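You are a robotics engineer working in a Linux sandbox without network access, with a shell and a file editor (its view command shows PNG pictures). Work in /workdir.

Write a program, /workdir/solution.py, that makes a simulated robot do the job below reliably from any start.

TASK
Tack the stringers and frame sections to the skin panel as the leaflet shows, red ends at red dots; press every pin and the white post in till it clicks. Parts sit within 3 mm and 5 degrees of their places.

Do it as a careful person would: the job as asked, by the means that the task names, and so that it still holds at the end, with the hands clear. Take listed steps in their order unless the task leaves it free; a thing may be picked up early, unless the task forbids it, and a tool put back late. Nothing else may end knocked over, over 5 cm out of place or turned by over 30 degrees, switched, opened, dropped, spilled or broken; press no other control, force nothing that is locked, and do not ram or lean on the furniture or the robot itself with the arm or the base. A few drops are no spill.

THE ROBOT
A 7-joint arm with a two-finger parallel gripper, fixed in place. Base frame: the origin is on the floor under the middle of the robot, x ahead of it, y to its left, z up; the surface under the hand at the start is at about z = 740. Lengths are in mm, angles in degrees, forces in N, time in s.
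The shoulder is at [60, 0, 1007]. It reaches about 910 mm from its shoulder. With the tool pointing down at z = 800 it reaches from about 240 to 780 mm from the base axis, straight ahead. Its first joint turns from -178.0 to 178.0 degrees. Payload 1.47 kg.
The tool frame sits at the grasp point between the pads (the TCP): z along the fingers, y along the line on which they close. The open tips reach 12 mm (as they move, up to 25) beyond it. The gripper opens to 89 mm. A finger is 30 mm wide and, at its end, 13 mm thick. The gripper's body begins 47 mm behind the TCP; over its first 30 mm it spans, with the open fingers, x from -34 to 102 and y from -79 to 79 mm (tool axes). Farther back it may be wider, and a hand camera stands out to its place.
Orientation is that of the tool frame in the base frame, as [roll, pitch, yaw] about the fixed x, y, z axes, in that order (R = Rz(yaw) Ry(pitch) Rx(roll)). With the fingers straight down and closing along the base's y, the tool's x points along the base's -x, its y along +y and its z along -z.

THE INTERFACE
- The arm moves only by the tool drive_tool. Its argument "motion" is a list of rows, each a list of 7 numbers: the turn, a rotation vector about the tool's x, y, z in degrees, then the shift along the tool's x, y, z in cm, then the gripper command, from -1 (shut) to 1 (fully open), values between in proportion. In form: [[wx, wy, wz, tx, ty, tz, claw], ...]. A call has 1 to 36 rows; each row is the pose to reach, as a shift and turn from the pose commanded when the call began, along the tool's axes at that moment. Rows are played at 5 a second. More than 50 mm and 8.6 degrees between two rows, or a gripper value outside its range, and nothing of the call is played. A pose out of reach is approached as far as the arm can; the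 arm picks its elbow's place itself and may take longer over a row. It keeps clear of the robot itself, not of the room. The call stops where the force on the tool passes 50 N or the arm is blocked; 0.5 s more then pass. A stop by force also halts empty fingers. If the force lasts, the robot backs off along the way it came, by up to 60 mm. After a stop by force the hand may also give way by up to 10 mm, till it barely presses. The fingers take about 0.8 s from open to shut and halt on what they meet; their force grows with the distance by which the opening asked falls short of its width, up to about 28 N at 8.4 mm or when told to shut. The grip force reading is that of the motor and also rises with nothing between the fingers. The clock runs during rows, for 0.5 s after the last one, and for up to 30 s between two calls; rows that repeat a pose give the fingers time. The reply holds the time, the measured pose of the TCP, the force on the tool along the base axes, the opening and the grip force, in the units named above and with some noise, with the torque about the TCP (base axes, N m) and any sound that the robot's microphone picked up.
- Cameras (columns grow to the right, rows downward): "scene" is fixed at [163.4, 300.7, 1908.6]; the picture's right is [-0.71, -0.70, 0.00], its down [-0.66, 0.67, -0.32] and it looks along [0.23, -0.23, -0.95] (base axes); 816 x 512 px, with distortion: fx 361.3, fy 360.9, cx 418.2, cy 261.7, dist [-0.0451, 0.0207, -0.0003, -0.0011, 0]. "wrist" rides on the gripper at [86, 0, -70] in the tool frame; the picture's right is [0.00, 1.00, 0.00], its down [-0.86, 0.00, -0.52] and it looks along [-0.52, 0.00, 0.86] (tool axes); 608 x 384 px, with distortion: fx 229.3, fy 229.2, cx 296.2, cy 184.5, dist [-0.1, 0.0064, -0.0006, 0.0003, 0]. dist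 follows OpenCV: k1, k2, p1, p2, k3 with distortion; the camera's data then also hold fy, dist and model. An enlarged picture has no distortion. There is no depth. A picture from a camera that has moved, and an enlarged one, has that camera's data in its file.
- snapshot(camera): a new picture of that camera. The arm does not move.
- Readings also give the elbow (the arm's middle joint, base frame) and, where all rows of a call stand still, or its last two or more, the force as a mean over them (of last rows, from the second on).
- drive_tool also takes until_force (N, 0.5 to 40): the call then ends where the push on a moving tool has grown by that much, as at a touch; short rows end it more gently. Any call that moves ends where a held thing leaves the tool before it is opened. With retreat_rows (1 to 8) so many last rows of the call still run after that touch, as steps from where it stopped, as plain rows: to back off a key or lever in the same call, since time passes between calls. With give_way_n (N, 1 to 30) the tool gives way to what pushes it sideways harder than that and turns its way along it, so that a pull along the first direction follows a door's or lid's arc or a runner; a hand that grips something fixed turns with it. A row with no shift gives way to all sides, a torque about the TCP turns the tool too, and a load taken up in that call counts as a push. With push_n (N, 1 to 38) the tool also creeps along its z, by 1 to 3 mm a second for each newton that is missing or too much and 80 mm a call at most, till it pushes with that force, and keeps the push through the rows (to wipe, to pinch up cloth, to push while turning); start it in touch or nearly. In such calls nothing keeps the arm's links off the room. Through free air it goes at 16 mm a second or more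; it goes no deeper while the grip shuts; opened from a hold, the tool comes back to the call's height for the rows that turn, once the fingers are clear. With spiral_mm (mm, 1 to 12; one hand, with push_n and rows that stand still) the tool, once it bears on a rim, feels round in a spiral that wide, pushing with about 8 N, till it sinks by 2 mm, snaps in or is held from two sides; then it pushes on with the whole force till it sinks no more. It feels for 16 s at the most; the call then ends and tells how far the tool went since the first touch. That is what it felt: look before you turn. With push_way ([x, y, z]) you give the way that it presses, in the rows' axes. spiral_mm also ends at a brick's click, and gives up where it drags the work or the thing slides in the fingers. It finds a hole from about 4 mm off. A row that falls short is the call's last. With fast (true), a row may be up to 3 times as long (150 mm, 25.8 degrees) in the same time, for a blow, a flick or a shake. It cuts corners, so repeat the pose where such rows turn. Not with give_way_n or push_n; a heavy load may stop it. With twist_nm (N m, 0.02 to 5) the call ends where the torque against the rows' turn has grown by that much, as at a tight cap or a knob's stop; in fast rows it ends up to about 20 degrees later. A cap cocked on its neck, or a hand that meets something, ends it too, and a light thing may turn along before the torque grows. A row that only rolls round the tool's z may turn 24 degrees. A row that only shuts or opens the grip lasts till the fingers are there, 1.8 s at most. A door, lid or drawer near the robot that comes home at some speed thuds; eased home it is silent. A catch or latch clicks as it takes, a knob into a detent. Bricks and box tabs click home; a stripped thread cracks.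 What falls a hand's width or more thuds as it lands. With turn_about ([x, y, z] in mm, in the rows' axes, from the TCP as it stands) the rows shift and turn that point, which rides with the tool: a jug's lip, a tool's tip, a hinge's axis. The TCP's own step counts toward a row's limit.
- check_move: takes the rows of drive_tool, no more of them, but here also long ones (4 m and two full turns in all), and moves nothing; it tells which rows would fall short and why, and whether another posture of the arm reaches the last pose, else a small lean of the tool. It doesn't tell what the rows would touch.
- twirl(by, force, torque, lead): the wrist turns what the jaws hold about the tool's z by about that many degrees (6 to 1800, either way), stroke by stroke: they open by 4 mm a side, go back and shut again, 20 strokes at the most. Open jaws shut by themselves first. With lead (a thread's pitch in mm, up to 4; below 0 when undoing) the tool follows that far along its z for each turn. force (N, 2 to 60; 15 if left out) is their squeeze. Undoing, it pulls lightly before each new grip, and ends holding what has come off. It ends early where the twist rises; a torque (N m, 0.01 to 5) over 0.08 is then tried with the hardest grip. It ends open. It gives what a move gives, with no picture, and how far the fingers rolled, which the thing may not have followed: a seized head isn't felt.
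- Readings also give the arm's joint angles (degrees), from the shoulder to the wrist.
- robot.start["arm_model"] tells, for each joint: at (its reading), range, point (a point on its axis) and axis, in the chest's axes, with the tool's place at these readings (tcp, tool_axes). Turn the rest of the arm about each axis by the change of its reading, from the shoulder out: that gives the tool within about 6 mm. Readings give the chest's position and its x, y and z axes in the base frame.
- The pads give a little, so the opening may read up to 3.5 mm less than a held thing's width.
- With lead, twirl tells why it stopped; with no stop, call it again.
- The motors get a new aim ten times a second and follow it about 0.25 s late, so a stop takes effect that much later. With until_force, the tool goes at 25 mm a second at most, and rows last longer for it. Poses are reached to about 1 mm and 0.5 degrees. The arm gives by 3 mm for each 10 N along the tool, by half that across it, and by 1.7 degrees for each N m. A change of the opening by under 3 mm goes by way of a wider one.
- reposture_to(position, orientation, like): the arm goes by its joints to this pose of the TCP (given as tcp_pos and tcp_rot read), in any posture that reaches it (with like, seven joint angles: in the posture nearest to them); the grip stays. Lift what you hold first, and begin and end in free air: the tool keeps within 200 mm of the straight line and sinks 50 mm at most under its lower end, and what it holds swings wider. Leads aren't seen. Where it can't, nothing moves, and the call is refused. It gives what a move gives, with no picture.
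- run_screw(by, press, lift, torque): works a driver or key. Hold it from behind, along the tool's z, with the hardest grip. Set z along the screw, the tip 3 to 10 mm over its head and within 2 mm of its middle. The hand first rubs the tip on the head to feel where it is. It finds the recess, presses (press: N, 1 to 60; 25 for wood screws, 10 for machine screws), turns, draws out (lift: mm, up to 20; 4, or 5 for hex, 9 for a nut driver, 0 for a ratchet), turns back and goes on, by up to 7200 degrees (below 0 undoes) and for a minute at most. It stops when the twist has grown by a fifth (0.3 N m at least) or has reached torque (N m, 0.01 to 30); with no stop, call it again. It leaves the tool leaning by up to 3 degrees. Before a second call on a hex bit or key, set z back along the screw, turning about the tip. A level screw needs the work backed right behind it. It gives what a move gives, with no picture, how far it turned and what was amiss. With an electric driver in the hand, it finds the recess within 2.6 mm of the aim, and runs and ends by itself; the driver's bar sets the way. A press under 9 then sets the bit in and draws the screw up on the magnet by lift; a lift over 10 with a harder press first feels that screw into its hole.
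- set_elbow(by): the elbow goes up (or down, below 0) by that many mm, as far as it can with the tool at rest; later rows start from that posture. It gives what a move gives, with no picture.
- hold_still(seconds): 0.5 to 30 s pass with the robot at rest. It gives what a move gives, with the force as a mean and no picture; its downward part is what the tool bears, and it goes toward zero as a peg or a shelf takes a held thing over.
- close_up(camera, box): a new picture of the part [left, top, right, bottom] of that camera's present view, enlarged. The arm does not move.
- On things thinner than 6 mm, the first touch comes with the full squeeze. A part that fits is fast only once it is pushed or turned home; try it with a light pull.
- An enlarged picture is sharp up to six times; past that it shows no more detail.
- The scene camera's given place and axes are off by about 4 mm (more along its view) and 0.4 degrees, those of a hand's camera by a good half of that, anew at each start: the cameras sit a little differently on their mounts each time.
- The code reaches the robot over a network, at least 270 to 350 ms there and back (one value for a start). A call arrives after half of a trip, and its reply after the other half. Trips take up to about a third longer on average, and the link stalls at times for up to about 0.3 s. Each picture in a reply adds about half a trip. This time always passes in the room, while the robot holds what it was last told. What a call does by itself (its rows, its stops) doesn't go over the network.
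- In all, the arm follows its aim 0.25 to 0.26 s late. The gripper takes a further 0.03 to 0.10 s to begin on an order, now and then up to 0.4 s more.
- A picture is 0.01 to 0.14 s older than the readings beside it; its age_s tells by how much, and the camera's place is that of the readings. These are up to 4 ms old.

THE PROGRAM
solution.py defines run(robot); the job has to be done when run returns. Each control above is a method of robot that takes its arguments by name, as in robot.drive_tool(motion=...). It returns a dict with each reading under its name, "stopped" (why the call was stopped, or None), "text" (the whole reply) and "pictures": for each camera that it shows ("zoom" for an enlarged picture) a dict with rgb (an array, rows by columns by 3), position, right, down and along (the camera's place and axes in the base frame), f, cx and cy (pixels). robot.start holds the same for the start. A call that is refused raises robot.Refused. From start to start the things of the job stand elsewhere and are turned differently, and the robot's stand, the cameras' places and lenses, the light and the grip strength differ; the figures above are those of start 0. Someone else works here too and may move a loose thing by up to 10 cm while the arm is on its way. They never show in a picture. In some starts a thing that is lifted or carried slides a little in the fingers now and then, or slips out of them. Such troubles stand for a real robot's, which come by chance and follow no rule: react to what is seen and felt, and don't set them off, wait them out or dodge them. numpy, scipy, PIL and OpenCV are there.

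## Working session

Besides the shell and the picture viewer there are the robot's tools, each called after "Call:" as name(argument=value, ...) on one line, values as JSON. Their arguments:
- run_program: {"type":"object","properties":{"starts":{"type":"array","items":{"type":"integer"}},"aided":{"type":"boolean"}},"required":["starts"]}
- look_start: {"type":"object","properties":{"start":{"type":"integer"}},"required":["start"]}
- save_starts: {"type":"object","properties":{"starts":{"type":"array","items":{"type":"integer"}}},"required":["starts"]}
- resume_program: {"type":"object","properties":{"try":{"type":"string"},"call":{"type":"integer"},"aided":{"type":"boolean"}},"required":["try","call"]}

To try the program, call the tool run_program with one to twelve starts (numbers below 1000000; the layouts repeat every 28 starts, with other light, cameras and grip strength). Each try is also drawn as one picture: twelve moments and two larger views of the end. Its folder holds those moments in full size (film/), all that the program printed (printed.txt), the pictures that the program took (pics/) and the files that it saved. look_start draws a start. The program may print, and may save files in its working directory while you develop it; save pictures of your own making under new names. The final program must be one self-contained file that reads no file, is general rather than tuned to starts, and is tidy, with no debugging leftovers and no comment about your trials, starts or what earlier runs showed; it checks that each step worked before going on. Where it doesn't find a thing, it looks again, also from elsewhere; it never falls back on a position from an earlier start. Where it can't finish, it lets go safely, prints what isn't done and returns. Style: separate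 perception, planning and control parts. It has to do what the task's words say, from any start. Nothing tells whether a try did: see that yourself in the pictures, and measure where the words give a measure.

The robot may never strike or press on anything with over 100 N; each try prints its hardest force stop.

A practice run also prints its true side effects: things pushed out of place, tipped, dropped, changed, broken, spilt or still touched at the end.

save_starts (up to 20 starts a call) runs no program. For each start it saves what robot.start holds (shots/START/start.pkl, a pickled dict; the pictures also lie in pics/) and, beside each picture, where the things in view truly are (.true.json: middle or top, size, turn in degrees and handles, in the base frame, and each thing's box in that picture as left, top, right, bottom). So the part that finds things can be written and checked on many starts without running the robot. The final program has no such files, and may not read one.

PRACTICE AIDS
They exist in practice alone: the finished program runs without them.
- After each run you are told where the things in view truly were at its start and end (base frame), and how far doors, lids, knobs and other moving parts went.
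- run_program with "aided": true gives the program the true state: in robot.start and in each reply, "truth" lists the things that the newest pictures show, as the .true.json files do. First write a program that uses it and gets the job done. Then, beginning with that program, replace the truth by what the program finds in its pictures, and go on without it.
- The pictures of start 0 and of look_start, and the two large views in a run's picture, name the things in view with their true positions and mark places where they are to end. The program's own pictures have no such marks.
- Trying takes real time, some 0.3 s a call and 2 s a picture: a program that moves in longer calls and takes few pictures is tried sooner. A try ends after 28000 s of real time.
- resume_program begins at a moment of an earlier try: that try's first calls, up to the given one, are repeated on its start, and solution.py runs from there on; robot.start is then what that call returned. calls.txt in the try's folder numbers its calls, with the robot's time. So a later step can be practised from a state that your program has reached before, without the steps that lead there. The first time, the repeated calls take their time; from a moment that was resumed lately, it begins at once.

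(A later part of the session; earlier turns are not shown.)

```bash
cd /workdir && cat src/75_hands.py src/80_job.py
```

```text
# ======================================================================================
# Control: taking up, carrying and setting down
# ======================================================================================

EMPTY_GAP = 1.0


class Hand:
    """Handles one thing at a time, and checks each step by sight and touch."""

    def __init__(self, arm, bench, lookout):
        self.arm, self.bench, self.lookout = arm, bench, lookout
        self.held = self.hold = self.as_gripped = None

    def planner(self, thing):
        planner = BarPlanner if isinstance(thing.kind, BarKind) else PinPlanner
        return planner(self.arm.kin, self.bench, thing)

    def hover(self, visit):
        """Go to the hover above a visit, with whatever is held."""
        load = None
        if self.held is not None:
            load = self.hold.part(np.vstack([solid.surface() for solid in self.held.kind.solids]))
        planner = Planner(self.arm.kin, self.bench.obstacles([self.held]), load)
        arrived = self.arm.travel(planner, hover_over(visit.pose), visit.posture)
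        self.arm.settle()
        self.check_grip()
        if not arrived:
            raise Trouble("no free way to the next place")

    def check_grip(self):
        if self.held is not None and self.arm.gap < EMPTY_GAP:
            thing, self.held, self.hold = self.held, None, None
            thing.pose = Pose([*self.arm.pose.p[:2], self.bench.top], thing.pose.R)
            raise Missing(thing, "has left the fingers")

    def approach(self, pose):
        """Go down to a pose in what should be free air."""
        self.arm.slide(pose, 15, until_force=10)
        self.check_grip()

    def lower(self, pose, force, step=3.0, tries=4):
        """Go gently down to a pose, or till something resists. Returns the height left."""
        for _ in range(tries):
            before = self.arm.pose.p[2]
            stopped = self.arm.slide(pose, step, until_force=force)
            self.check_grip()
            if not stopped or before - self.arm.pose.p[2] < 1.0:
                break
        return self.arm.pose.p[2] - pose.p[2]

    def reach(self, pose):
        """Bring the open fingers down round a thing. Returns whether their way was free."""
        self.approach(entry(pose))
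        self.lower(pose, 4, 4)
        lacking = pose.p - self.arm.pose.p
        if np.linalg.norm(lacking) > 1.4:
            self.arm.slide(self.arm.aim.shifted(lacking), 2, until_force=4)
        return self.arm.pose.p[2] - pose.p[2] < 2

    def rise(self, by=HOVER):
        goal = self.arm.aim.raised(by)
        if self.arm.slide(goal, 15) and self.arm.gap < EMPTY_GAP:
            self.arm.slide(goal, 15)

    def take(self, thing, hold, visit):
        """Take a thing up in a planned hold."""
        self.arm.grip(visit.opening)
        self.hover(visit)
        self.lookout.confirm(thing)
        if not self.reach(hold.tool(thing.pose)):
            self.give_up(thing, visit)
        self.lift(thing, hold, visit)

    def lift(self, thing, hold, visit):
        """Shut the fingers on a thing that is between them, and raise it."""
        self.arm.grip(0)
        note('grip', self.arm.gap)
        if not max(hold.width - 4.5, EMPTY_GAP) < self.arm.gap < hold.width + 3:
            self.give_up(thing, visit)
        self.held, self.hold = thing, hold
        if isinstance(thing.kind, PinKind):
            self.as_gripped = self.lookout.in_hand(hold)
        self.rise()
        self.check_grip()

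    def give_up(self, thing, visit):
        self.bench.failed_grips.append(visit.pose)
        self.arm.grip(visit.opening)
        self.arm.slide(entry(self.arm.aim), 15)
        self.rise(HOVER - ENTRY)
        raise Missing(thing, "was not gripped")

    def release(self, pose, opening):
        """Open the fingers, note that the held thing has this pose, and take the hand clear."""
        lower_finger_sinks = (opening - self.arm.gap) / 2 * abs(self.arm.aim.R[2, 1])
        self.arm.slide(self.arm.aim.raised(1.3 * lower_finger_sinks), 4, opening, rest=2)
        self.held.pose = pose
        self.held = self.hold = None
        if abs(self.arm.aim.R[2, 1]) > 0.5:
            self.arm.slide(withdrawn(self.arm.aim), 5, until_force=12)
        self.rise()

    def lay_down(self):
        """Lay the held thing down on a free spot, where it is easy to take up again."""
        pose, visit = self.planner(self.held).laying(self.hold, self.arm.joints)
        if visit is None:
            raise Trouble("no free spot on the bench")
        self.hover(visit)
        self.approach(visit.pose.raised(ENTRY))
        self.lower(visit.pose.raised(-visit.shortfall), 3)
        self.release(pose, visit.opening)

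    def shove(self, thing):
        """Move a thing a little over the surface, to where it can be taken up."""
        arm = self.arm
        shove = ShovePlanner(arm.kin, self.bench, thing).shoving(arm.joints)
        if shove is None:
            raise Trouble(f"a {thing.kind.name} cannot be gripped where it lies")
        visit = shove.visit
        note('shove', shove.on_top, visit.opening, *(shove.stroke @ self.bench.panel.R)[:2])
        self.bench.failed_grips.append(visit.pose)
        arm.grip(visit.opening)
        self.hover(visit)
        if shove.on_top:
            self.approach(entry(visit.pose))
            touch = self.lower(visit.pose.raised(-4), 3, 2, tries=2) - 4
            if abs(touch) > 3:
                self.give_up(thing, visit)
            start = visit.pose.raised(touch - 1.5)
            arm.slide(start, 2, until_force=15)
        else:
            if not self.reach(visit.pose):
                self.give_up(thing, visit)
            arm.grip(0)
            start = arm.aim.raised(0.5)
        note(arm.gap, arm.reading['contact_force'][2])
        arm.slide(start.shifted(shove.stroke), 3, until_force=15)
        note(arm.gap, *arm.reading['contact_force'])
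        arm.grip(visit.opening)
        self.rise()
        thing.pose = shove.result

    def put_away(self):
        """Lift the hand from among the things and empty it, after a step that did not work."""
        missing = self.bench.top + 110 - self.arm.pose.p[2]
        if missing > 0:
            self.rise(missing)
        self.check_grip()
        if self.held is not None:
            self.lay_down()

    def let_go(self):
        """Set down whatever is held, straight below if there is no better spot."""
        try:
            self.put_away()
        except Trouble:
            if self.held is not None:
                below = self.arm.aim.raised(self.bench.top + 20 - self.arm.aim.p[2])
                self.arm.slide(below, 15, until_force=4)
                self.release(self.arm.pose @ self.hold.part, self.hold.width + RELEASE_PLAY)


class BarStep:
    """Brings a stringer or a frame section to one place on the skin."""

    def __init__(self, hand, kind, place):
        self.hand, self.kind, self.place = hand, kind, place
        self.arm, self.bench, self.lookout = hand.arm, hand.bench, hand.lookout

    def rank(self, bar):
        """Lower for the bar to take first: one that has fallen may be in the way."""
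        return (0.4 * self.bench.misses_at(bar) + bar.upright
                + np.linalg.norm(bar.pose.p - self.place.p) / 1000)

    def carry_out(self, bar):
        for _ in range(7):
            self.lookout.inspect_bar(bar)
            note('\n' + self.kind.name[:5], *self.bench.panel.local(bar.pose.p).round().astype(int), 'roll', bar.pose.roll / DEG, 'pitch', bar.pose.axis[2] / DEG, int(100 * bar.score))
            planner = self.hand.planner(bar)
            if bar.upright:
                def placing_cost(hold):
                    visit = planner.placing(hold, self.place)
                    return visit.cost if visit else np.inf
                hold, visit = planner.best_taking(bar_holds(self.kind), self.arm.joints, placing_cost)
                if hold is not None:
                    self.hand.take(bar, hold, visit)
                    return self.seat(bar)
            if not self.rock(bar, planner) and not self.tip(bar, planner):
                self.salvage(bar, planner)
        raise Trouble(f"a {self.kind.name} does not stand up")

    def seat(self, bar):
        """Lower the held bar on its dowels.

        If it comes to rest a little high it may only have slid in the fingers; a look tells.
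        """
        hand, arm = self.hand, self.arm
        visit = hand.planner(bar).placing(hand.hold, self.place, arm.joints)
        hand.hover(visit)
        hand.approach(entry(visit.pose))
        left = hand.lower(visit.pose.raised(-3), 10) - 3
        note('bar', left)
        if left > 2:
            arm.slide(arm.aim, rest=3, push_n=12, spiral_mm=4)
            found = Pose([*arm.pose.p[:2], visit.pose.p[2]], visit.pose.R)
            left = hand.lower(found.raised(-3), 10) - 3
            note('spiral', left)
        if left > 7.5:
            raise Trouble(f"a {self.kind.name} does not go over its dowels")
        hand.release(self.place, visit.opening)
        if left > 2:
            self.lookout.inspect_bar(bar)
        else:
            self.lookout.confirm(bar)
        shift, twist = bar.pose.offset(self.place)
        note(*shift, np.linalg.norm(twist) / DEG)
        if not bar.upright or np.linalg.norm(shift) > 2 or np.linalg.norm(twist) > DEG:
            raise Trouble(f"a {self.kind.name} does not sit on its dowels")
        bar.pose, bar.placed = self.place, True

    def rock(self, bar, planner):
        """Rock a bar that lies on its side onto its flange. Returns False if it is not so."""
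        visit, arc = planner.rocking(self.arm.joints)
        if visit is None:
            return False
        note('rock')
        self.arm.grip(0)
        self.hand.hover(visit)
        self.hand.approach(visit.pose.raised(5))
        if not self.arm.slide(visit.pose.raised(-4), 2, until_force=3):
            raise Missing(bar)
        pressing = self.arm.pose.p[2] - visit.pose.p[2] - 1.2
        for pose in arc:
            self.arm.slide(pose.raised(pressing), 3, until_force=20)
        self.hand.rise()
        heel = self.kind.section[1]
        bar.pose = pose_along(bar.pose(heel), bar.pose.axis) @ Pose(-heel)
        return True

    def tip(self, bar, planner):
        """Tip a bar that lies like a roof, and lay it on its side. Returns False if it is not so."""
        hold, visit = planner.tipping(self.arm.joints)
        if visit is None:
            return False
        note('tip')
        arm = self.arm
        arm.grip(visit.opening)
        self.hand.hover(visit)
        self.hand.approach(visit.pose.raised(4))
        if not arm.slide(visit.pose.raised(-4), 2, until_force=2):
            self.hand.give_up(bar, visit)
        touch, outward = Pose(arm.pose.p, visit.pose.R), unit(np.cross(bar.pose.axis, UP))
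        for down, out in ((4, 0.5), (7.5, 2.5)):
            arm.slide(touch.shifted(out * outward - down * UP), 2, until_force=20)
        arm.slide(arm.aim.raised(2), 3, hold.width + 4, rest=3)
        self.hand.lift(bar, hold, visit)
        self.hand.lay_down()
        return True

    def salvage(self, bar, planner):
        """Carry a bar to a free spot, in whatever hold it allows."""
        def laying_cost(hold):
            visit = planner.laying(hold, self.arm.joints)[1]
            return visit.shortfall / 10 if visit else np.inf
        hold, visit = planner.best_taking(salvage_holds(self.kind), self.arm.joints, laying_cost)
        if hold is None:
            return self.hand.shove(bar)
        note('salvage', np.arctan2(*-hold.part.R[2, 1:]) / DEG, hold.cost, visit.cost)
        self.hand.take(bar, hold, visit)
        self.hand.lay_down()


class PinStep:
    """Brings a pin or the post to one hole, and presses it home."""

    FEELING_PATTERN = ((0, 0), (2.3, 0), (-2.3, 0), (0, 2), (0, -2))
    PRESSES = ((0.25, 20), (0.5, 28), (0.0, 36))

    def __init__(self, hand, kind, place):
        self.hand, self.kind, self.place = hand, kind, place
        self.arm, self.bench, self.lookout = hand.arm, hand.bench, hand.lookout
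        self.routes = PinRoutes(hand.arm.kin, hand.bench, kind, place)

    def stands_in_place(self, pin):
        return np.linalg.norm((pin.pose.p - self.place.p)[:2]) < 4 and pin.pose.axis[2] < -0.98

    def rank(self, pin):
        """Lower for the pin to take first: one that is in the way on the panel, else an easy one.

        What seems to lie on the panel comes last if all pins are accounted for elsewhere.
        """
        if self.stands_in_place(pin):
            return -np.inf
        leg = self.routes.next_leg(pin, self.arm.joints)
        elsewhere = sum(other.score > 0.5 and not self.bench.on_panel(other)
                        for other in self.bench.of(self.kind, placed=False))
        priority = self.bench.on_panel(pin) * (8 if elsewhere < self.bench.lacks(self.kind) else -8)
        return ((leg.carries / 2 + (leg.hold.cost + leg.taking.cost) / 10 if leg else 6)
                + 0.6 * self.bench.misses_at(pin) + 2 * (pin.score < 0.6) - priority)

    def carry_out(self, pin):
        for _ in range(7):
            pin = self.lookout.inspect_pin(pin)
            if self.stands_in_place(pin) and not self.bench.misses_at(pin):
                note('\nstands')
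                return self.press(pin)
            leg = self.routes.next_leg(pin, self.arm.joints)
            note('\n' + self.kind.name[:5], *self.bench.panel.local(pin.pose.p).round().astype(int), int(100 * pin.score), 'XDRS'[leg.carries if leg else 0], *([leg.hold.cost, leg.taking.cost, leg.taking.opening] if leg else []))
            if leg is None:
                self.hand.shove(pin)
                continue
            self.hand.take(pin, leg.hold, leg.taking)
            if leg.goal is None:
                self.hand.lay_down()
                continue
            self.insert(pin, leg.goal)
            if leg.goal is self.place:
                return self.press(pin)
        raise Trouble(f"a {self.kind.name} does not stay where it is put")

    def check_hold(self, in_hole=False):
        """Check that the held pin still sits as it was gripped; a hole hides its point.

        Returns the view of it.
        """
        hand = self.hand
        view = self.lookout.in_hand(hand.hold)
        slide, swing, head, point = movement_in_hand(hand.as_gripped, view, self.kind, hand.hold.part)
        note('m', slide, swing / DEG, int(100 * head), int(100 * point))
        if in_hole:
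            steady = head > 0.2 and abs(slide) < 4.5
        else:
            steady = min(head, point) > 0.22 and abs(slide) < 2.5 and abs(swing) < 4.5 * DEG
        if not steady:
            raise Trouble(f"a {self.kind.name} has moved in the fingers")
        return view

    def insert(self, pin, goal):
        """Feel the held pin into a hole, and leave it standing there."""
        hand = self.hand
        visit = hand.planner(pin).setting(hand.hold, goal, self.arm.joints)
        if visit is None:
            raise Trouble(f"no room to set a {self.kind.name}")
        hand.hover(visit)
        self.arm.heard = ""
        ahead = unit(visit.pose.axis * [1, 1, 0])
        for along, across in self.FEELING_PATTERN:
            skew = skew_in_hand(self.check_hold(), self.kind, hand.hold.part)
            pose = visit.pose.shifted(along * ahead + (across - skew) * visit.pose.R[:, 1])
            hand.approach(pose.raised(self.kind.shank + 5 - visit.shortfall))
            left = visit.shortfall + hand.lower(pose, 6, 2, tries=2)
            note('in', left, visit.shortfall, skew)
            if left < 8.5:
                left = visit.shortfall + hand.lower(pose, 6, 2, tries=1) if left > 6.5 else left
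                if self.kind is not POST:
                    self.check_hold(in_hole=True)
                return hand.release(goal.raised(max(left, 0)), visit.opening)
            self.arm.slide(pose.raised(HOVER), 15)
        raise Trouble(f"a {self.kind.name} does not find its hole")

    def press(self, pin):
        """Press on the head of the pin that stands in the hole, till it clicks.

        Under load the arm yields outward, so the press slants inward to keep the pin upright.
        """
        hand, arm = self.hand, self.arm
        visit = hand.planner(pin).pressing(self.place, arm.joints)
        if visit is None:
            raise Trouble(f"no room to press a {self.kind.name}")
        arm.grip(0)
        hand.hover(visit)
        contact, inward = visit.pose.raised(4), -unit(visit.pose.p * [1, 1, 0])
        for slant, force in self.PRESSES:
            way = slant * inward - UP
            hand.approach(contact.shifted(-8 * way))
            for _ in range(2):
                arm.slide(contact.shifted(18 * way), 2, until_force=force)
                arm.settle()
                left = arm.pose.p[2] - visit.pose.p[2]
                note('press', left, arm.heard)
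                home = abs(left) < (3 if "snap" in arm.heard else 1)
                if home or left < 0:
                    hand.rise()
                    if not home:
                        raise Missing(pin, "is not in its hole")
                    pin.pose, pin.placed = self.place, True
                    return
            hand.rise(12)
        raise Trouble(f"a {self.kind.name} does not click")
# ======================================================================================
# The job
# ======================================================================================

class Job:
    """The leaflet's steps in their order, each tried again until it has worked."""

    def __init__(self, robot):
        self.arm, self.bench = Arm(robot), Bench()
        self.lookout = Lookout(self.arm, self.bench)
        self.hand = Hand(self.arm, self.bench, self.lookout)

    def work(self):
        self.lookout.locate_panel()
        self.lookout.survey()
        for kind in ORDER:
            step = BarStep if isinstance(kind, BarKind) else PinStep
            for place in kind.places:
                self.fill(step(self.hand, kind, self.bench.panel @ place))

    def finish(self):
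        """Leave the hand empty and well clear of the work."""
        self.hand.let_go()
        self.hand.rise(max(0.0, self.bench.top + 220 - self.arm.pose.p[2]))

    def undone(self):
        return [f"{self.bench.lacks(kind)} x {kind.name}" for kind in ORDER if self.bench.lacks(kind)]

    def fill(self, step):
        """Do a step with one part after another, looking the bench over when none is left.

        A spot where things went wrong twice is tried again only after the next look round.
        """
        earlier = len(self.bench.misses)
        for round_ in range(5):
            if round_:
                self.lookout.survey()
            for _ in range(10):
                things = [thing for thing in self.bench.of(step.kind, placed=False)
                          if self.bench.misses_at(thing, earlier) < 2 + round_]
                if not things:
                    break
                if self.attempt(step, min(things, key=step.rank)):
                    return
        raise Trouble(f"a {step.kind.name} could not be set")

    def attempt(self, step, thing):
        """Do a step with a part, and tidy up after it if it fails. Returns whether it worked."""
        spot, known = thing.pose.p, len(self.bench.of(step.kind, placed=False))
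        try:
            step.carry_out(thing)
            return True
        except Trouble as trouble:
            print("Trying again:", trouble)
            note('TROUBLE', str(trouble))
            self.bench.misses.append(spot)
            self.recover(trouble, step.place.p)
        if len(self.bench.of(step.kind, placed=False)) < min(known, self.bench.lacks(step.kind)):
            self.lookout.survey()
        return False

    def recover(self, trouble, spot):
        """Empty the hand, then look where a thing went missing, or else at the given spot."""
        for _ in range(3):
            if isinstance(trouble, Missing):
                self.bench.forget(trouble.thing)
                spot = trouble.thing.pose.p
            try:
                self.hand.put_away()
                return self.lookout.search(spot)
            except Trouble as further:
                note('FURTHER', str(further))
                trouble = further
        if self.hand.held is not None:
            raise trouble


def run(robot):
    job = Job(robot)
    try:
        job.work()
    except (Trouble, robot.Refused) as trouble:
        print("Stopped:", trouble)
    finally:
        job.finish()
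    print("Not done: " + ", ".join(job.undone()) if job.undone() else "All parts are set.")
```

```bash
cd /workdir && cat dev/x_panel.py && cat dev/x_job.py && cat dev/x_log.py && cat dev/t66.py && cat dev/ed.py
```

```text
DROPS = {GOLD: 2, BLACK: 6, POST: 1}
SEED = 2
HOPELESS = []
_inspect = Lookout.inspect_pin
def inspect(s, pin):
    if not s.bench.on_panel(pin): return _inspect(s, pin)
    r = s.arm.robot; r.tag = 'case'
    try: pin = _inspect(s, pin); return pin
    finally:
        r.tag = 'truth'; T = r.snapshot(camera='wrist').get('truth') or []; r.tag = ''
        T = [t for t in T if pin.kind.name[:4] in t['name']]
        if T:
            t = min(T, key=lambda t: np.linalg.norm(t['centre'] - pin.pose.p))
            note('\n  err', np.linalg.norm(np.array(t['centre']) + [0, 0, s.bench.top - 740] - pin.pose.p), 'tilt', int(t['tilt']), int(np.arccos(-pin.pose.axis[2]) / DEG))
Lookout.inspect_pin = inspect
_insert = PinStep.insert
def insert(s, pin, goal):
    h = s.hand; b = s.bench; arm = s.arm
    if not hasattr(h, 'rng'): h.rng = np.random.default_rng(int(abs(b.panel.p[1]) * 1e5) + SEED); h.dooms = {}
    if h.dooms.get(s.kind, 0) >= DROPS[s.kind] or getattr(s, 'dropped', 0) or (s.kind is GOLD and h.rng.random() > 0.4) or goal is not s.place: return _insert(s, pin, goal)
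    visit = h.planner(pin).setting(h.hold, goal, arm.joints)
    if visit is None: return _insert(s, pin, goal)
    planner = Planner(arm.kin, b.obstacles([pin]), h.hold.part(np.vstack([x.surface() for x in pin.kind.solids])))
    for _ in range(20):
        pose = Pose(b.panel([h.rng.uniform(-90, 90), h.rng.uniform(-140, 140), 112]), visit.pose.R)
        q, _ = planner.posture(pose, arm.joints)
        if q is not None and arm.travel(planner, pose, q): break
    h.check_grip(); h.dooms[s.kind] = h.dooms.get(s.kind, 0) + 1; s.dropped = 1
    note('\nCHAOS', s.kind.name[:5], *b.panel.local(arm.pose.p).round().astype(int))
    arm.slide(arm.aim, 14, arm.gap + 22, rest=2); arm.grip(0); h.check_grip()
PinStep.insert = insert
def fill(s, step):
    earlier = len(s.bench.misses); n0 = s.arm.robot.n
    for round_ in range(3):
        if round_: s.lookout.survey()
        for _ in range(10):
            things = [t for t in s.bench.of(step.kind, placed=False) if s.bench.misses_at(t, earlier) < 2 + round_ and not any(np.linalg.norm(t.pose.p - p) < 20 for p in HOPELESS)]
            if not things or s.arm.robot.n - n0 > 450: break
            if s.attempt(step, min(things, key=step.rank)): return
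    note('\nGAVE UP')
    if isinstance(step.kind, BarKind) or step.kind is GOLD: raise Trouble('gave up')
    HOPELESS.extend(t.pose.p for t in s.bench.loose() if s.bench.on_panel(t))
    s.bench.things.append(Thing(step.kind, step.place.raised(-200), placed=True))
Job.fill = fill
NOTES = []
ROBOT = []
JOB = []
def note(*a):
    NOTES.append(' '.join(f'{x:.1f}' if isinstance(x, (float, np.floating)) else str(x) for x in a) + f' @{ROBOT[0].n};')

_in_hand = Lookout.in_hand
def in_hand(s, hold):
    r = s.arm.robot; r.tag = 'hand'; v = _in_hand(s, hold); r.tag = ''
    w = JOB[0].hand; r.log['pics'][-1].update(hold=[hold.part.p.tolist(), hold.part.R.tolist()], kind=w.held.kind.name)
    return v
Lookout.in_hand = in_hand
_init = Job.__init__
def init(s, robot):
    _init(s, robot); JOB[:] = [s]
Job.__init__ = init
_survey = Lookout.survey
def survey(s, *a):
    s.arm.robot.tag = 'survey'; _survey(s, *a); s.arm.robot.tag = ''
    note('\nsurvey', *[f'{k.name[0]}{len(s.bench.of(k, False))}' for k in ORDER])
Lookout.survey = survey
_recover = Job.recover
def recover(s, *a):
    r = s.arm.robot
    if 'truth' in r.start:
        r.tag = 'truth'; r.snapshot(camera='scene'); r.tag = ''
    _recover(s, *a)
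Job.recover = recover
_shoot = HandCamera.shoot
def shoot(s, points):
    v = _shoot(s, points); b = JOB[0].bench
    s.arm.robot.log['pics'][-1]['things'] = [(o.kind.name, o.pose.p.round(2).tolist(), o.pose.R.round(5).tolist(), o.placed, float(o.score)) for o in b.things]
    return v
HandCamera.shoot = shoot
_run = run
_print = print
def print(*a):
    if not str(a[0]).startswith('Trying'): _print(*a)

@guarded
def run(robot):
    np.set_printoptions(precision=1, suppress=True); ROBOT[:] = [robot]
    try: _run(robot)
    finally:
        job = JOB[0]
        open('notes.txt', 'w').write(' '.join(NOTES) + '\n')
        _print('troubles', sum('TROUBLE' in n for n in NOTES))
        P = job.bench.panel; C = job.lookout.camera.correction
        robot.log['leaflet'] = [job.bench.leaflet.pose.p.tolist(), job.bench.leaflet.pose.R.tolist()]; robot.log['mount'] = job.lookout.camera.mount.p.tolist(); robot.log['panel'] = [P.p.tolist(), P.R.tolist()]; robot.log['corr'] = [C.p.tolist(), C.R.tolist()]


import json, time
class Logged:
    """dev wrapper: logs calls, refusals and picture metadata"""
    def __init__(s, robot):
        s.r = robot; s.log = {'pics': [], 'refused': [], 'calls': []}; s.tag = ''; s.last = robot.start; s.truth = {}; s.n = 0
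    def __getattr__(s, k):
        a = getattr(s.r, k)
        if k in ('start', 'Refused'): return a
        def call(**kw):
            s.n += 1
            try:
                r = a(**kw)
            except s.r.Refused as e:
                s.log['refused'].append(dict(n=s.n, k=k, kw=kw, q=s.last['joint angles'], why=str(e)))
                raise
            if k == 'check_move': return r
            if 'tcp_pos' in r: s.last = r
            s.log['calls'].append(dict(n=s.n, k=k, tag=s.tag, kw={x: (y if x != 'motion' else [len(y), y[-1]]) for x, y in kw.items()}, **{x: r.get(x) for x in ('time', 'tcp_pos', 'tcp_rot', 'contact_force', 'mean force', 'ft_torque', 'finger_gap', 'finger_force', 'joint angles', 'stopped', 'heard')}))
            if k in ('close_up', 'snapshot'):
                s.log['pics'].append(dict(n=s.n, tag=s.tag, truth=r.get('truth'), pos=s.last['tcp_pos'], rot=s.last['tcp_rot'], gap=s.last['finger_gap']))
            return r
        return call
    def save(s): json.dump(s.log, open('log.json', 'w'))

import traceback
def guarded(f):
    def run(robot):
        robot = Logged(robot); t0 = time.time(); c0 = time.process_time()
        try: f(robot)
        except Exception as e:
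            open('error.txt', 'w').write(traceback.format_exc()); print('EXC', repr(e), traceback.extract_tb(e.__traceback__)[-1].lineno)
        robot.save()
        print('wall', round(time.time() - t0), 'cpu', round(time.process_time() - c0), 'refused', len(robot.log['refused']))
    return run
from u1 import *
V,L=uviews('057_start20','060_start20'); P=Pose(*L['panel'])
C=[l.split() for l in open('/workdir/runs/057_start20/calls.txt') if l[0].isdigit()]
b=Bench(P); b.leaflet=Solid(Pose(*L['leaflet']),LEAFLET.half)
for k in (STRINGER,GOLD,FRAME): b.things+=[Thing(k,P@p,placed=True) for p in k.places]
b.things+=[Thing(BLACK,P@p,placed=True) for p in BLACK.places[:2]]
for v in V:
    if 580<v.n<765 and (C[v.n-3][3]=='reposture_to' or v.n==583):
        note_pins(Study(v,b),b); print(v.n,P.local(v.camera.p).round(),[(P.local(t.pose.p).round().astype(int).tolist(),int(100*t.score)) for t in b.of(BLACK,False)])
def sub(f,*pairs):
    f='/workdir/src/'+f if '/' not in f else f
    s=open(f).read()
    for a,b in zip(pairs[::2],pairs[1::2]):
        assert s.count(a)==1,(s.count(a),a)
        s=s.replace(a,b)
    open(f,'w').write(s)
def cut(f,a,b,new):
    f='/workdir/src/'+f if '/' not in f else f; s=open(f).read(); i=s.index(a); j=s.index(b,i+1) if b else len(s)
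    open(f,'w').write(s[:i]+new+s[j:])
```

```bash
cd /workdir && cat src/00_head.py src/10_drawing.py src/20_view.py
```

```text
"""Tack two stringers and two frame sections to the skin panel, then set the white post.

Parts of this file: geometry, the drawing of the workpiece and its bench, perception,
planning, control, and the job itself. Lengths are in mm, angles in radians unless a
name or a docstring says degrees, forces in N.
"""
import copy
import functools
import itertools
from dataclasses import dataclass

import cv2
import numpy as np
from scipy.optimize import least_squares
from scipy.spatial.transform import Rotation


class Trouble(Exception):
    """A step did not work; the caller may look again and retry."""


# ======================================================================================
# Geometry
# ======================================================================================

UP = np.array([0.0, 0.0, 1.0])
DEG = np.pi / 180


def unit(v):
    v = np.asarray(v, float)
    return v / (np.linalg.norm(v, axis=-1, keepdims=True) + 1e-12)


def heading(angle):
    """Level unit vectors at these bearings."""
    return np.stack([np.cos(angle), np.sin(angle), np.zeros_like(angle, float)], -1)


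def bearing(v):
    return np.arctan2(v[1], v[0])


def wrap(angle):
    return (angle + np.pi) % (2 * np.pi) - np.pi


def angle_between(a, b):
    return np.arccos(np.clip(np.dot(unit(a), unit(b)), -1, 1))


def rot_x(angle):
    return turn(np.asarray(angle, float)[..., None] * [1, 0, 0])


def rot_y(angle):
    a = np.asarray(angle, float)
    c, s, o, i = np.cos(a), np.sin(a), np.zeros_like(a), np.ones_like(a)
    return np.stack([c, o, s, o, i, o, -s, o, c], -1).reshape(a.shape + (3, 3))


def rot_z(angle):
    a = np.asarray(angle, float)
    c, s, o, i = np.cos(a), np.sin(a), np.zeros_like(a), np.ones_like(a)
    return np.stack([c, -s, o, s, c, o, o, o, i], -1).reshape(a.shape + (3, 3))


def turn(rotvec):
    return Rotation.from_rotvec(rotvec).as_matrix()


def turn_between(a, b):
    """The least turn that takes direction a to direction b."""
    axis = np.cross(a, b)
    return turn(unit(axis) * np.arctan2(np.linalg.norm(axis), np.dot(a, b)))


def attitude(facing, tilt=0.0):
    """Tool axes with the fingers down and the camera toward a bearing, then raised by tilt."""
    return rot_z(facing) @ rot_y(-tilt) @ np.diag([1.0, -1.0, -1.0])


class Pose:
    """A place p and axes R (columns). Calling it maps local points to the parent frame."""

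    def __init__(self, p=(0, 0, 0), R=None):
        self.p = np.array(p, float)
        self.R = np.eye(3) if R is None else np.array(R, float)

    def __call__(self, points):
        return np.asarray(points, float) @ self.R.T + self.p

    def __matmul__(self, other):
        return Pose(self(other.p), self.R @ other.R)

    def local(self, points):
        return (np.asarray(points, float) - self.p) @ self.R

    def inverse(self):
        return Pose(-self.p @ self.R, self.R.T)

    def shifted(self, by):
        return Pose(self.p + by, self.R)

    def raised(self, by):
        return self.shifted(UP * by)

    def nudged(self, step):
        """Shifted by step[:3] and turned by step[3:], both along its own axes."""
        return self @ Pose(step[:3], turn(step[3:6]))

    def offset(self, other):
        """Shift and rotation vector from this pose to another, along its own axes."""
        return self.local(other.p), Rotation.from_matrix(self.R.T @ other.R).as_rotvec()

    def aligned(self, other):
        """Moved to another pose's place and x axis, without rolling about that axis."""
        return Pose(other.p, turn_between(self.axis, other.axis) @ self.R)

    @property
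    def axis(self):
        return self.R[:, 0]

    @property
    def roll(self):
        return np.arctan2(self.R[2, 1], self.R[2, 2])


def pose_along(p, axis):
    """A pose with its x along axis and its y level."""
    x = unit(axis)
    y = unit(np.cross(UP, x)) if abs(x[2]) < 0.9999 else np.array([0.0, 1.0, 0.0])
    y = unit(y - x * (x @ y))
    return Pose(p, np.column_stack([x, y, np.cross(x, y)]))


@dataclass
class Solid:
    """A box, or a cylinder along its x, by its middle and half sizes."""
    pose: Pose
    half: np.ndarray
    round: bool = False

    def at(self, pose):
        return Solid(pose @ self.pose, self.half, self.round)

    def corners(self):
        """Points whose convex hull is the solid."""
        if self.round:
            a = np.arange(12) * np.pi / 6
            shape = [(x, y, z) for x in (-1, 1) for y, z in zip(np.cos(a), np.sin(a))]
        else:
            shape = list(itertools.product((-1, 1), repeat=3))
        return self.pose(np.array(shape) * self.half)

    def surface(self, step=12.0):
        """Points on the faces of the box round it."""
        return self.pose(shell(*[(-half, half) for half in self.half], step))


def box(x, y, z):
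    """A box from its spans."""
    spans = np.array([x, y, z], float)
    return Solid(Pose(spans.mean(1)), np.ptp(spans, axis=1) / 2)


def rod(x, radius):
    return Solid(Pose([np.mean(x), 0, 0]), np.array([np.ptp(x) / 2, radius, radius]), True)


def shell(x, y, z, step):
    """Points on the faces of a box given by its spans."""
    axes = [np.linspace(a, b, int(np.ceil(abs(b - a) / step)) + 1) for a, b in (x, y, z)]
    grid = np.stack(np.meshgrid(*axes, indexing="ij"), -1)
    inner = np.zeros(grid.shape[:3], bool)
    inner[1:-1, 1:-1, 1:-1] = True
    return grid[~inner]


# ======================================================================================
# The drawing: parts, panel and bench
# ======================================================================================
# Panel frame: origin in the middle of the skin, x toward the leaflet, y to the left.

@dataclass(eq=False)
class PinKind:
    """A turned part. Its x runs from the head to the point; outline lists (x, radius)."""
    name: str
    outline: list
    shoulder: float
    solids: list
    holes: list
    seat: float
    droop: float
    rack_holes: list

    @property
    def head(self):
        return self.outline[0][0]

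    @property
    def point(self):
        return self.outline[-1][0]

    @property
    def radius(self):
        return max(r for _, r in self.outline)

    @property
    def shank(self):
        return self.point - self.shoulder

    @property
    def balance(self):
        return (self.head + self.shoulder) / 2

    def beads(self):
        """Rows of (x, radius): balls along its axis that fill it but for its sharp edges."""
        thick = np.linspace(self.head + 4, self.shoulder - 4, 8)
        stations = np.r_[thick, np.linspace(self.shoulder + 3, self.point - 2, 3)]
        radii = np.interp(stations, *np.array(self.outline).T)
        radii[:8] = np.minimum(self.radius - 1, np.minimum(thick - self.head, self.shoulder - thick) + 1)
        return np.c_[stations, radii]

    def hull(self):
        """Points all over its thick part."""
        stations = np.linspace(self.head + 0.5, self.shoulder - 0.5, 11)
        return np.array([(s, r * np.cos(a), r * np.sin(a)) for a in np.arange(12) * np.pi / 6
                         for s, r in zip(stations, np.interp(stations, *np.array(self.outline).T))])

    @property
    def places(self):
        return [Pose([x, y, self.seat + self.shoulder], rot_y(np.pi / 2)) for x, y in self.holes]

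    @property
    def rack_places(self):
        return [Pose([x, y, RACK_Z + self.shoulder], rot_y(np.pi / 2)) for x, y in self.rack_holes]

    def lying(self, spot, direction):
        """Its middle and axis at rest on a level surface, where its point droops a little."""
        height = self.radius + (self.head + 8) * self.droop
        return spot + height * UP, unit(unit(direction * [1, 1, 0]) - self.droop * UP)


@dataclass(eq=False)
class BarKind:
    """A Z-section. Its x runs along its holes, away from the red end; y is toward the web.

    Besides upright it can rest on its side, or like a roof, at the given rolls about its x.
    At its stations the fingers find the whole section.
    """
    name: str
    half_length: float
    height: float
    flange: float
    edge: float
    web: tuple
    lip: float
    feet: list
    holes: list
    places: list
    stations: tuple
    side_roll: float
    roof_roll: float

    def solids(self):
        along = (-self.half_length, self.half_length)
        return ([box(foot, (self.edge, self.web[1]), (0, self.flange)) for foot in self.feet]
                + [box(foot, self.web, (0, self.height)) for foot in self.feet]
                + [box(along, self.web, (ARCH_HEIGHT, self.height))] * (len(self.feet) > 1)
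                + [box(along, (self.web[0], self.lip), (self.height - 3, self.height))])

    def hull(self):
        """Points all over it."""
        return np.vstack([solid.surface() for solid in self.solids])

    @property
    def section(self):
        """The corners of its cross-section, from the flange's edge round to its top."""
        return np.array([(0, self.edge, 0), (0, self.web[1], 0), (0, self.lip, self.height - 2),
                         (0, self.lip, self.height), (0, self.web[0], self.height),
                         (0, self.edge, self.flange)], float)

    @property
    def slices(self):
        """(stations, corners) of the full section, and of what is left of it over the arches."""
        full = np.concatenate([np.linspace(a + 16, b - 10, int(b - a) // 22) for a, b in self.feet])
        arches = [(a[1] + b[0]) / 2 + s for a, b in zip(self.feet, self.feet[1:]) for s in (-5, 5)]
        rail = np.vstack([self.section[2:5], [(0, y, ARCH_HEIGHT) for y in self.web]])
        return [(full, self.section)] + [(np.array(arches), rail)] * bool(arches)

    @property
    def spine(self):
        """The y midway between the two faces that the fingers grip."""
        return (self.web[0] + self.lip) / 2

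    @property
    def cap(self):
        """The middle of the top of the red end."""
        return np.array([7 - self.half_length, self.spine, self.height])


def tack_pin(name, shank, holes, seat):
    outline = [(-25, 6.5), (-24.5, 7), (-21, 7), (-20, 6), (7, 6), (11, 4.5),
               (11, shank), (20.5, shank), (25, 0.5)]
    solids = [rod((-25, -21), 7), rod((-21, 11), 6), rod((11, 25), shank)]
    rack_holes = [(x, y) for y in (385, -385) for x in range(-105, 106, 42)]
    return PinKind(name, outline, 11, solids, holes, seat, 0.048, rack_holes)


STRINGER = BarKind("stringer", 160, 22, 2, -8.5, (9, 12), 18.7, [(-160, 160)],
                   [(-150, 3.2), (-120, 2.6), (0, 2.6), (120, 2.6), (150, 3.2)],
                   [Pose([x, 0, 0], rot_z(-np.pi / 2)) for x in (50, -50)],
                   (0, 20, -20, 40, -40), -73 * DEG, 133 * DEG)
FRAME = BarKind("frame section", 115, 40, 2.5, -11, (19, 22), 29,
                [(-115, -64), (-26.5, 36.5), (73, 115)],
                [(-108, 3.3), (-88, 3.4), (0, 3.4), (88, 3.4), (108, 3.3)],
                [Pose([0, y, 0]) for y in (65, -65)], (5, -10, 20), -79 * DEG, 129 * DEG)
ARCH_HEIGHT = 26
GOLD = tack_pin("gold pin", 2.0, [(x, y) for x in (50, -50) for y in (120, 0, -120)],
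                STRINGER.flange)
BLACK = tack_pin("black pin", 2.8, [(x, y) for y in (65, -65) for x in (88, 0, -88)],
                 FRAME.flange)
POST = PinKind("white post",
               [(-21, 8.5), (-20.5, 9), (-18, 9), (-15.5, 6.5), (3.5, 6.5), (5.5, 9), (9, 9),
                (9, 2.9), (17, 2.9), (21, 1)],
               9, [rod((-21, -17), 9), rod((-17, 5), 6.5), rod((5, 9), 9), rod((9, 21), 2.9)],
               [(0, 130)], 0.0, 0.0, [(-135, -270)])
PIN_KINDS = (GOLD, BLACK, POST)
ORDER = (STRINGER, GOLD, FRAME, BLACK, POST)

SKIN_HOLES = np.array([(x, y, 0) for kind in PIN_KINDS for x, y in kind.holes], float)
RED_DOTS = np.array([(50, 165, 0), (-50, 165, 0), (-121, 65, 0), (-121, -65, 0)], float)
DOWELS = [place([kind.holes[end][0], 0, 0])
          for kind in (STRINGER, FRAME) for place in kind.places for end in (0, -1)]
SKIN_HALF = (125, 175)
BENCH_Z, RACK_Z = -22.0, -4.0
BENCH_X, BENCH_Y = (-200, 470), (-650, 650)
NOMINAL_BENCH_HEIGHT = 740.0

PANEL_BASE = box((-131, 131), (-181, 181), (BENCH_Z, 0))
RACKS = [box((-125, 125), (y - 18, y + 18), (BENCH_Z, RACK_Z)) for y in (385, -385)] + [
    box((-151, -119), (-286, -254), (BENCH_Z, RACK_Z))]
LEAFLET_HALF_WIDTH = 210
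LEAFLET_SLOPE = Pose(R=rot_y(35 * DEG))
LEAFLET = box((-3, 300), (-214, 214), (-2, 335)).at(LEAFLET_SLOPE)
EASEL = [solid.at(LEAFLET.pose.inverse()) for solid in (
    box((-3, 8), (-213, 213), (-2, 335)).at(LEAFLET_SLOPE),
    box((-3, 300), (-165, 165), (-2, 335)).at(LEAFLET_SLOPE),
    box((0, 203), (-212, 212), (0, 2)))]
LEAFLET_ZONE = box((0, 320), (-320, 320), (0, 350)).at(Pose([225, 0, BENCH_Z]) @ LEAFLET_SLOPE)
SURROUNDINGS = [
    box((325, 460), (-585, -445), (BENCH_Z, BENCH_Z + 40)),
    box((335, 460), (410, 560), (BENCH_Z, BENCH_Z + 60)),
    box((480, 900), (-2000, 2000), (BENCH_Z, 1500)),
    box((-200, 480), (720, 1500), (BENCH_Z, 80)),
    box((-200, 480), (-1500, -720), (BENCH_Z, 80))]

ROUGH_SCORE = 0.3


@dataclass(eq=False)
class Thing:
    """A part somewhere on the bench; its score tells how well its pose fits the pictures."""
    kind: object
    pose: Pose
    score: float = 1.0
    placed: bool = False

    @property
    def solids(self):
        return [solid.at(self.pose) for solid in self.kind.solids]

    @property
    def corners(self):
        return np.vstack([solid.corners() for solid in self.solids])

    @property
    def upright(self):
        """Whether a bar is known to stand flat on its flange."""
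        return self.score > ROUGH_SCORE and self.pose.R[2, 2] > 1 - 1e-9


# ======================================================================================
# Perception: pictures
# ======================================================================================

WOOD_TONE = np.array([5.15, 0.08, 0.31])


class View:
    """A picture with its camera, and the hand's state if the camera rides on the hand."""

    def __init__(self, picture, correction=None, tool=None, gap=None):
        self.rgb = np.asarray(picture["rgb"])[..., :3].astype(np.float32)
        u, _, v = np.linalg.svd(np.array([picture[k] for k in ("right", "down", "along")]).T)
        self.given = Pose(picture["position"], u @ v)
        self.camera = self.given @ (correction or Pose())
        self.focal = np.array([picture["f"], picture.get("fy", picture["f"])], float)
        self.centre = np.array([picture["cx"], picture["cy"]], float) - 0.25
        self.bulge = list(picture.get("dist", (0, 0)))[:2]
        self.tool, self.gap = tool, gap

    def project(self, points, camera=None):
        local = (camera or self.camera).local(points)
        flat = local[..., :2] / np.maximum(local[..., 2:], 1e-3)
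        if any(self.bulge):
            r2 = np.minimum((flat ** 2).sum(-1, keepdims=True), 3.5)
            flat *= 1 + r2 * (self.bulge[0] + r2 * self.bulge[1])
        return self.centre + self.focal * flat

    def rays(self, pixels):
        """Unit rays in the base frame through pixels of an undistorted picture."""
        flat = (np.asarray(pixels, float) - self.centre) / self.focal
        return unit(np.concatenate([flat, np.ones_like(flat[..., :1])], -1) @ self.camera.R.T)

    def on_level(self, pixels, z):
        rays = self.rays(pixels)
        return self.camera.p + rays * (z - self.camera.p[2]) / np.minimum(rays[..., 2:], -1e-3)

    def scale(self, point):
        """Pixels per mm at a point."""
        return self.focal[0] / self.camera.local(point)[..., 2]

    def read(self, image, pixels, outside=np.nan):
        """Interpolated values of an image, of this picture's size, at these pixels."""
        shape = pixels.shape[:-1]
        flat = np.clip(pixels.reshape(-1, 2), -9e3, 9e3).astype(np.float32)
        count = len(flat)
        rows = np.resize(flat, (count // 1024 + 1, 1024, 2))
        values = cv2.remap(image, rows, None, cv2.INTER_LINEAR, borderValue=(outside,) * 4)
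        return values.reshape((-1,) + image.shape[2:])[:count].reshape(shape + image.shape[2:])

    def sample(self, image, points, outside=np.nan):
        return self.read(image, self.project(points), outside)

    def cover(self, hulls, grow=0):
        """Mask of the pixels covered by the convex hulls of some point sets."""
        mask = np.zeros(self.rgb.shape[:2], np.uint8)
        for points in hulls:
            points = points[self.camera.local(points)[:, 2] > 5]
            if len(points) > 2:
                outline = cv2.convexHull(np.clip(self.project(points), -2e4, 2e4).astype(np.float32))
                cv2.fillConvexPoly(mask, np.round(outline * 8).astype(np.int32), 1, shift=3)
        return cv2.dilate(mask, disc(grow)) > 0

    def hand_mask(self, grow=4):
        """Mask of the pixels in which the hand sees itself."""
        if self.tool is None:
            return np.zeros(self.rgb.shape[:2], bool)
        face, tip = self.gap / 2, finger_reach(self.gap)
        parts = [box((-30, 33), (-56, 56), (-66, -47))]
        for side in (1, -1):
            parts += [box((-16, 16), (side * face, side * (face + 14)), (tip - 45, tip)),
                      box((-15, 15), (side * face, side * (face + 36)), (-60, tip - 42))]
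        return self.cover([part.at(self.tool).corners() for part in parts], grow)


def disc(radius):
    size = 2 * int(round(radius)) + 1
    return cv2.getStructuringElement(cv2.MORPH_ELLIPSE, (size, size))


def level_grid(frame, x, y, step, z=0.0):
    """Points (rows along x, columns along y) on a level of a frame."""
    xs, ys = np.meshgrid(np.arange(x[0], x[1] + step / 2, step),
                         np.arange(y[0], y[1] + step / 2, step), indexing="ij")
    return frame(np.stack([xs, ys, np.full_like(xs, z, float)], -1))


def blobs(mask):
    """Pixel index arrays (rows, columns) of a mask's connected parts, largest first."""
    count, labels, stats, _ = cv2.connectedComponentsWithStats(mask.astype(np.uint8))
    order = 1 + np.argsort(-stats[1:, cv2.CC_STAT_AREA])
    return [np.nonzero(labels == i) for i in order[:min(count, 80)]]


def tones(rgb):
    """Lightness, redness and yellowness on a log scale."""
    r, g, b = np.moveaxis(np.log(rgb + 6), -1, 0)
    return np.stack([(r + g + b) / 3, r - g, g - b], -1)


def wood_tone(rgb):
    """The bench top's tone in a wide view, where it is the warmest of the large light areas."""
    tone = tones(cv2.blur(rgb, (5, 5))[::3, ::3]).reshape(-1, 3)
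    light = tone[tone[:, 0] > np.percentile(tone[:, 0], 90) - 0.6]
    by_warmth = light[np.argsort(light[:, 1] + light[:, 2])]
    return np.median(by_warmth[int(0.8 * len(light)):], 0)


def balanced(rgb, wood=None):
    """A picture without its colour cast, which is read from the bench top's tone."""
    _, red, yellow = (wood_tone(rgb) if wood is None else wood) - WOOD_TONE
    return rgb * np.exp([-red, 0, yellow]).astype(np.float32)


def is_green(rgb):
    r, g, b = np.moveaxis(rgb, -1, 0)
    return (g > 1.05 * r + 1) & (g > 1.14 * b) & (g < 1.85 * b)


def is_red(rgb):
    r, g, b = np.moveaxis(rgb, -1, 0)
    return (r > 1.6 * g + 8) & (r > 1.5 * b) & (g < 1.45 * b + 12)


def find_hole(view, frame, radius, search, lighter=0.0):
    """Middle of a dark round hole near the origin of a frame, in its xy plane, or None.

    `lighter` is a picture that is added to the lightness to bring out the hole's rim.
    """
    step = radius / 10
    reach = search + 1.8 * radius
    grid = level_grid(frame, (-reach, reach), (-reach, reach), step)
    patch = view.sample(np.log(view.rgb[..., 1] + 12) + lighter, grid)
    hidden = view.sample(view.hand_mask().astype(np.float32), grid, 1.0) > 0
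    patch[hidden] = np.nan
    if np.isnan(patch).mean() > 0.6:
        return None
    r = np.hypot(*np.mgrid[-17:18, -17:18])
    model = np.clip(r - 9.5, 0, 1).astype(np.float32)
    lost = cv2.matchTemplate(np.isnan(patch).astype(np.float32), (r < 14).astype(np.float32),
                             cv2.TM_CCORR) > 0.5
    patch = np.nan_to_num(patch, nan=float(np.nanmedian(patch)))
    fit = cv2.matchTemplate(patch, cv2.GaussianBlur(model, (0, 0), 1.2), cv2.TM_CCOEFF_NORMED)
    fit[lost] = 0
    i, j = np.unravel_index(fit.argmax(), fit.shape)
    if fit[i, j] < 0.6 or not (0 < i < fit.shape[0] - 1 and 0 < j < fit.shape[1] - 1):
        return None
    window = patch[i:i + 35, j:j + 35]
    if np.median(window[r > 12]) - np.median(window[r < 7]) < 0.15:
        return None
    di, dj = peak(fit[i - 1:i + 2, j]), peak(fit[i, j - 1:j + 2])
    return grid[i + 17, j + 17] + frame.R @ [di * step, dj * step, 0]


def peak(three):
    """Offset of a parabola's top from the middle one of three samples."""
    a, b, c = three
    return np.clip((a - c) / (2 * np.minimum(a - 2 * b + c, -1e-9)), -1, 1)
```

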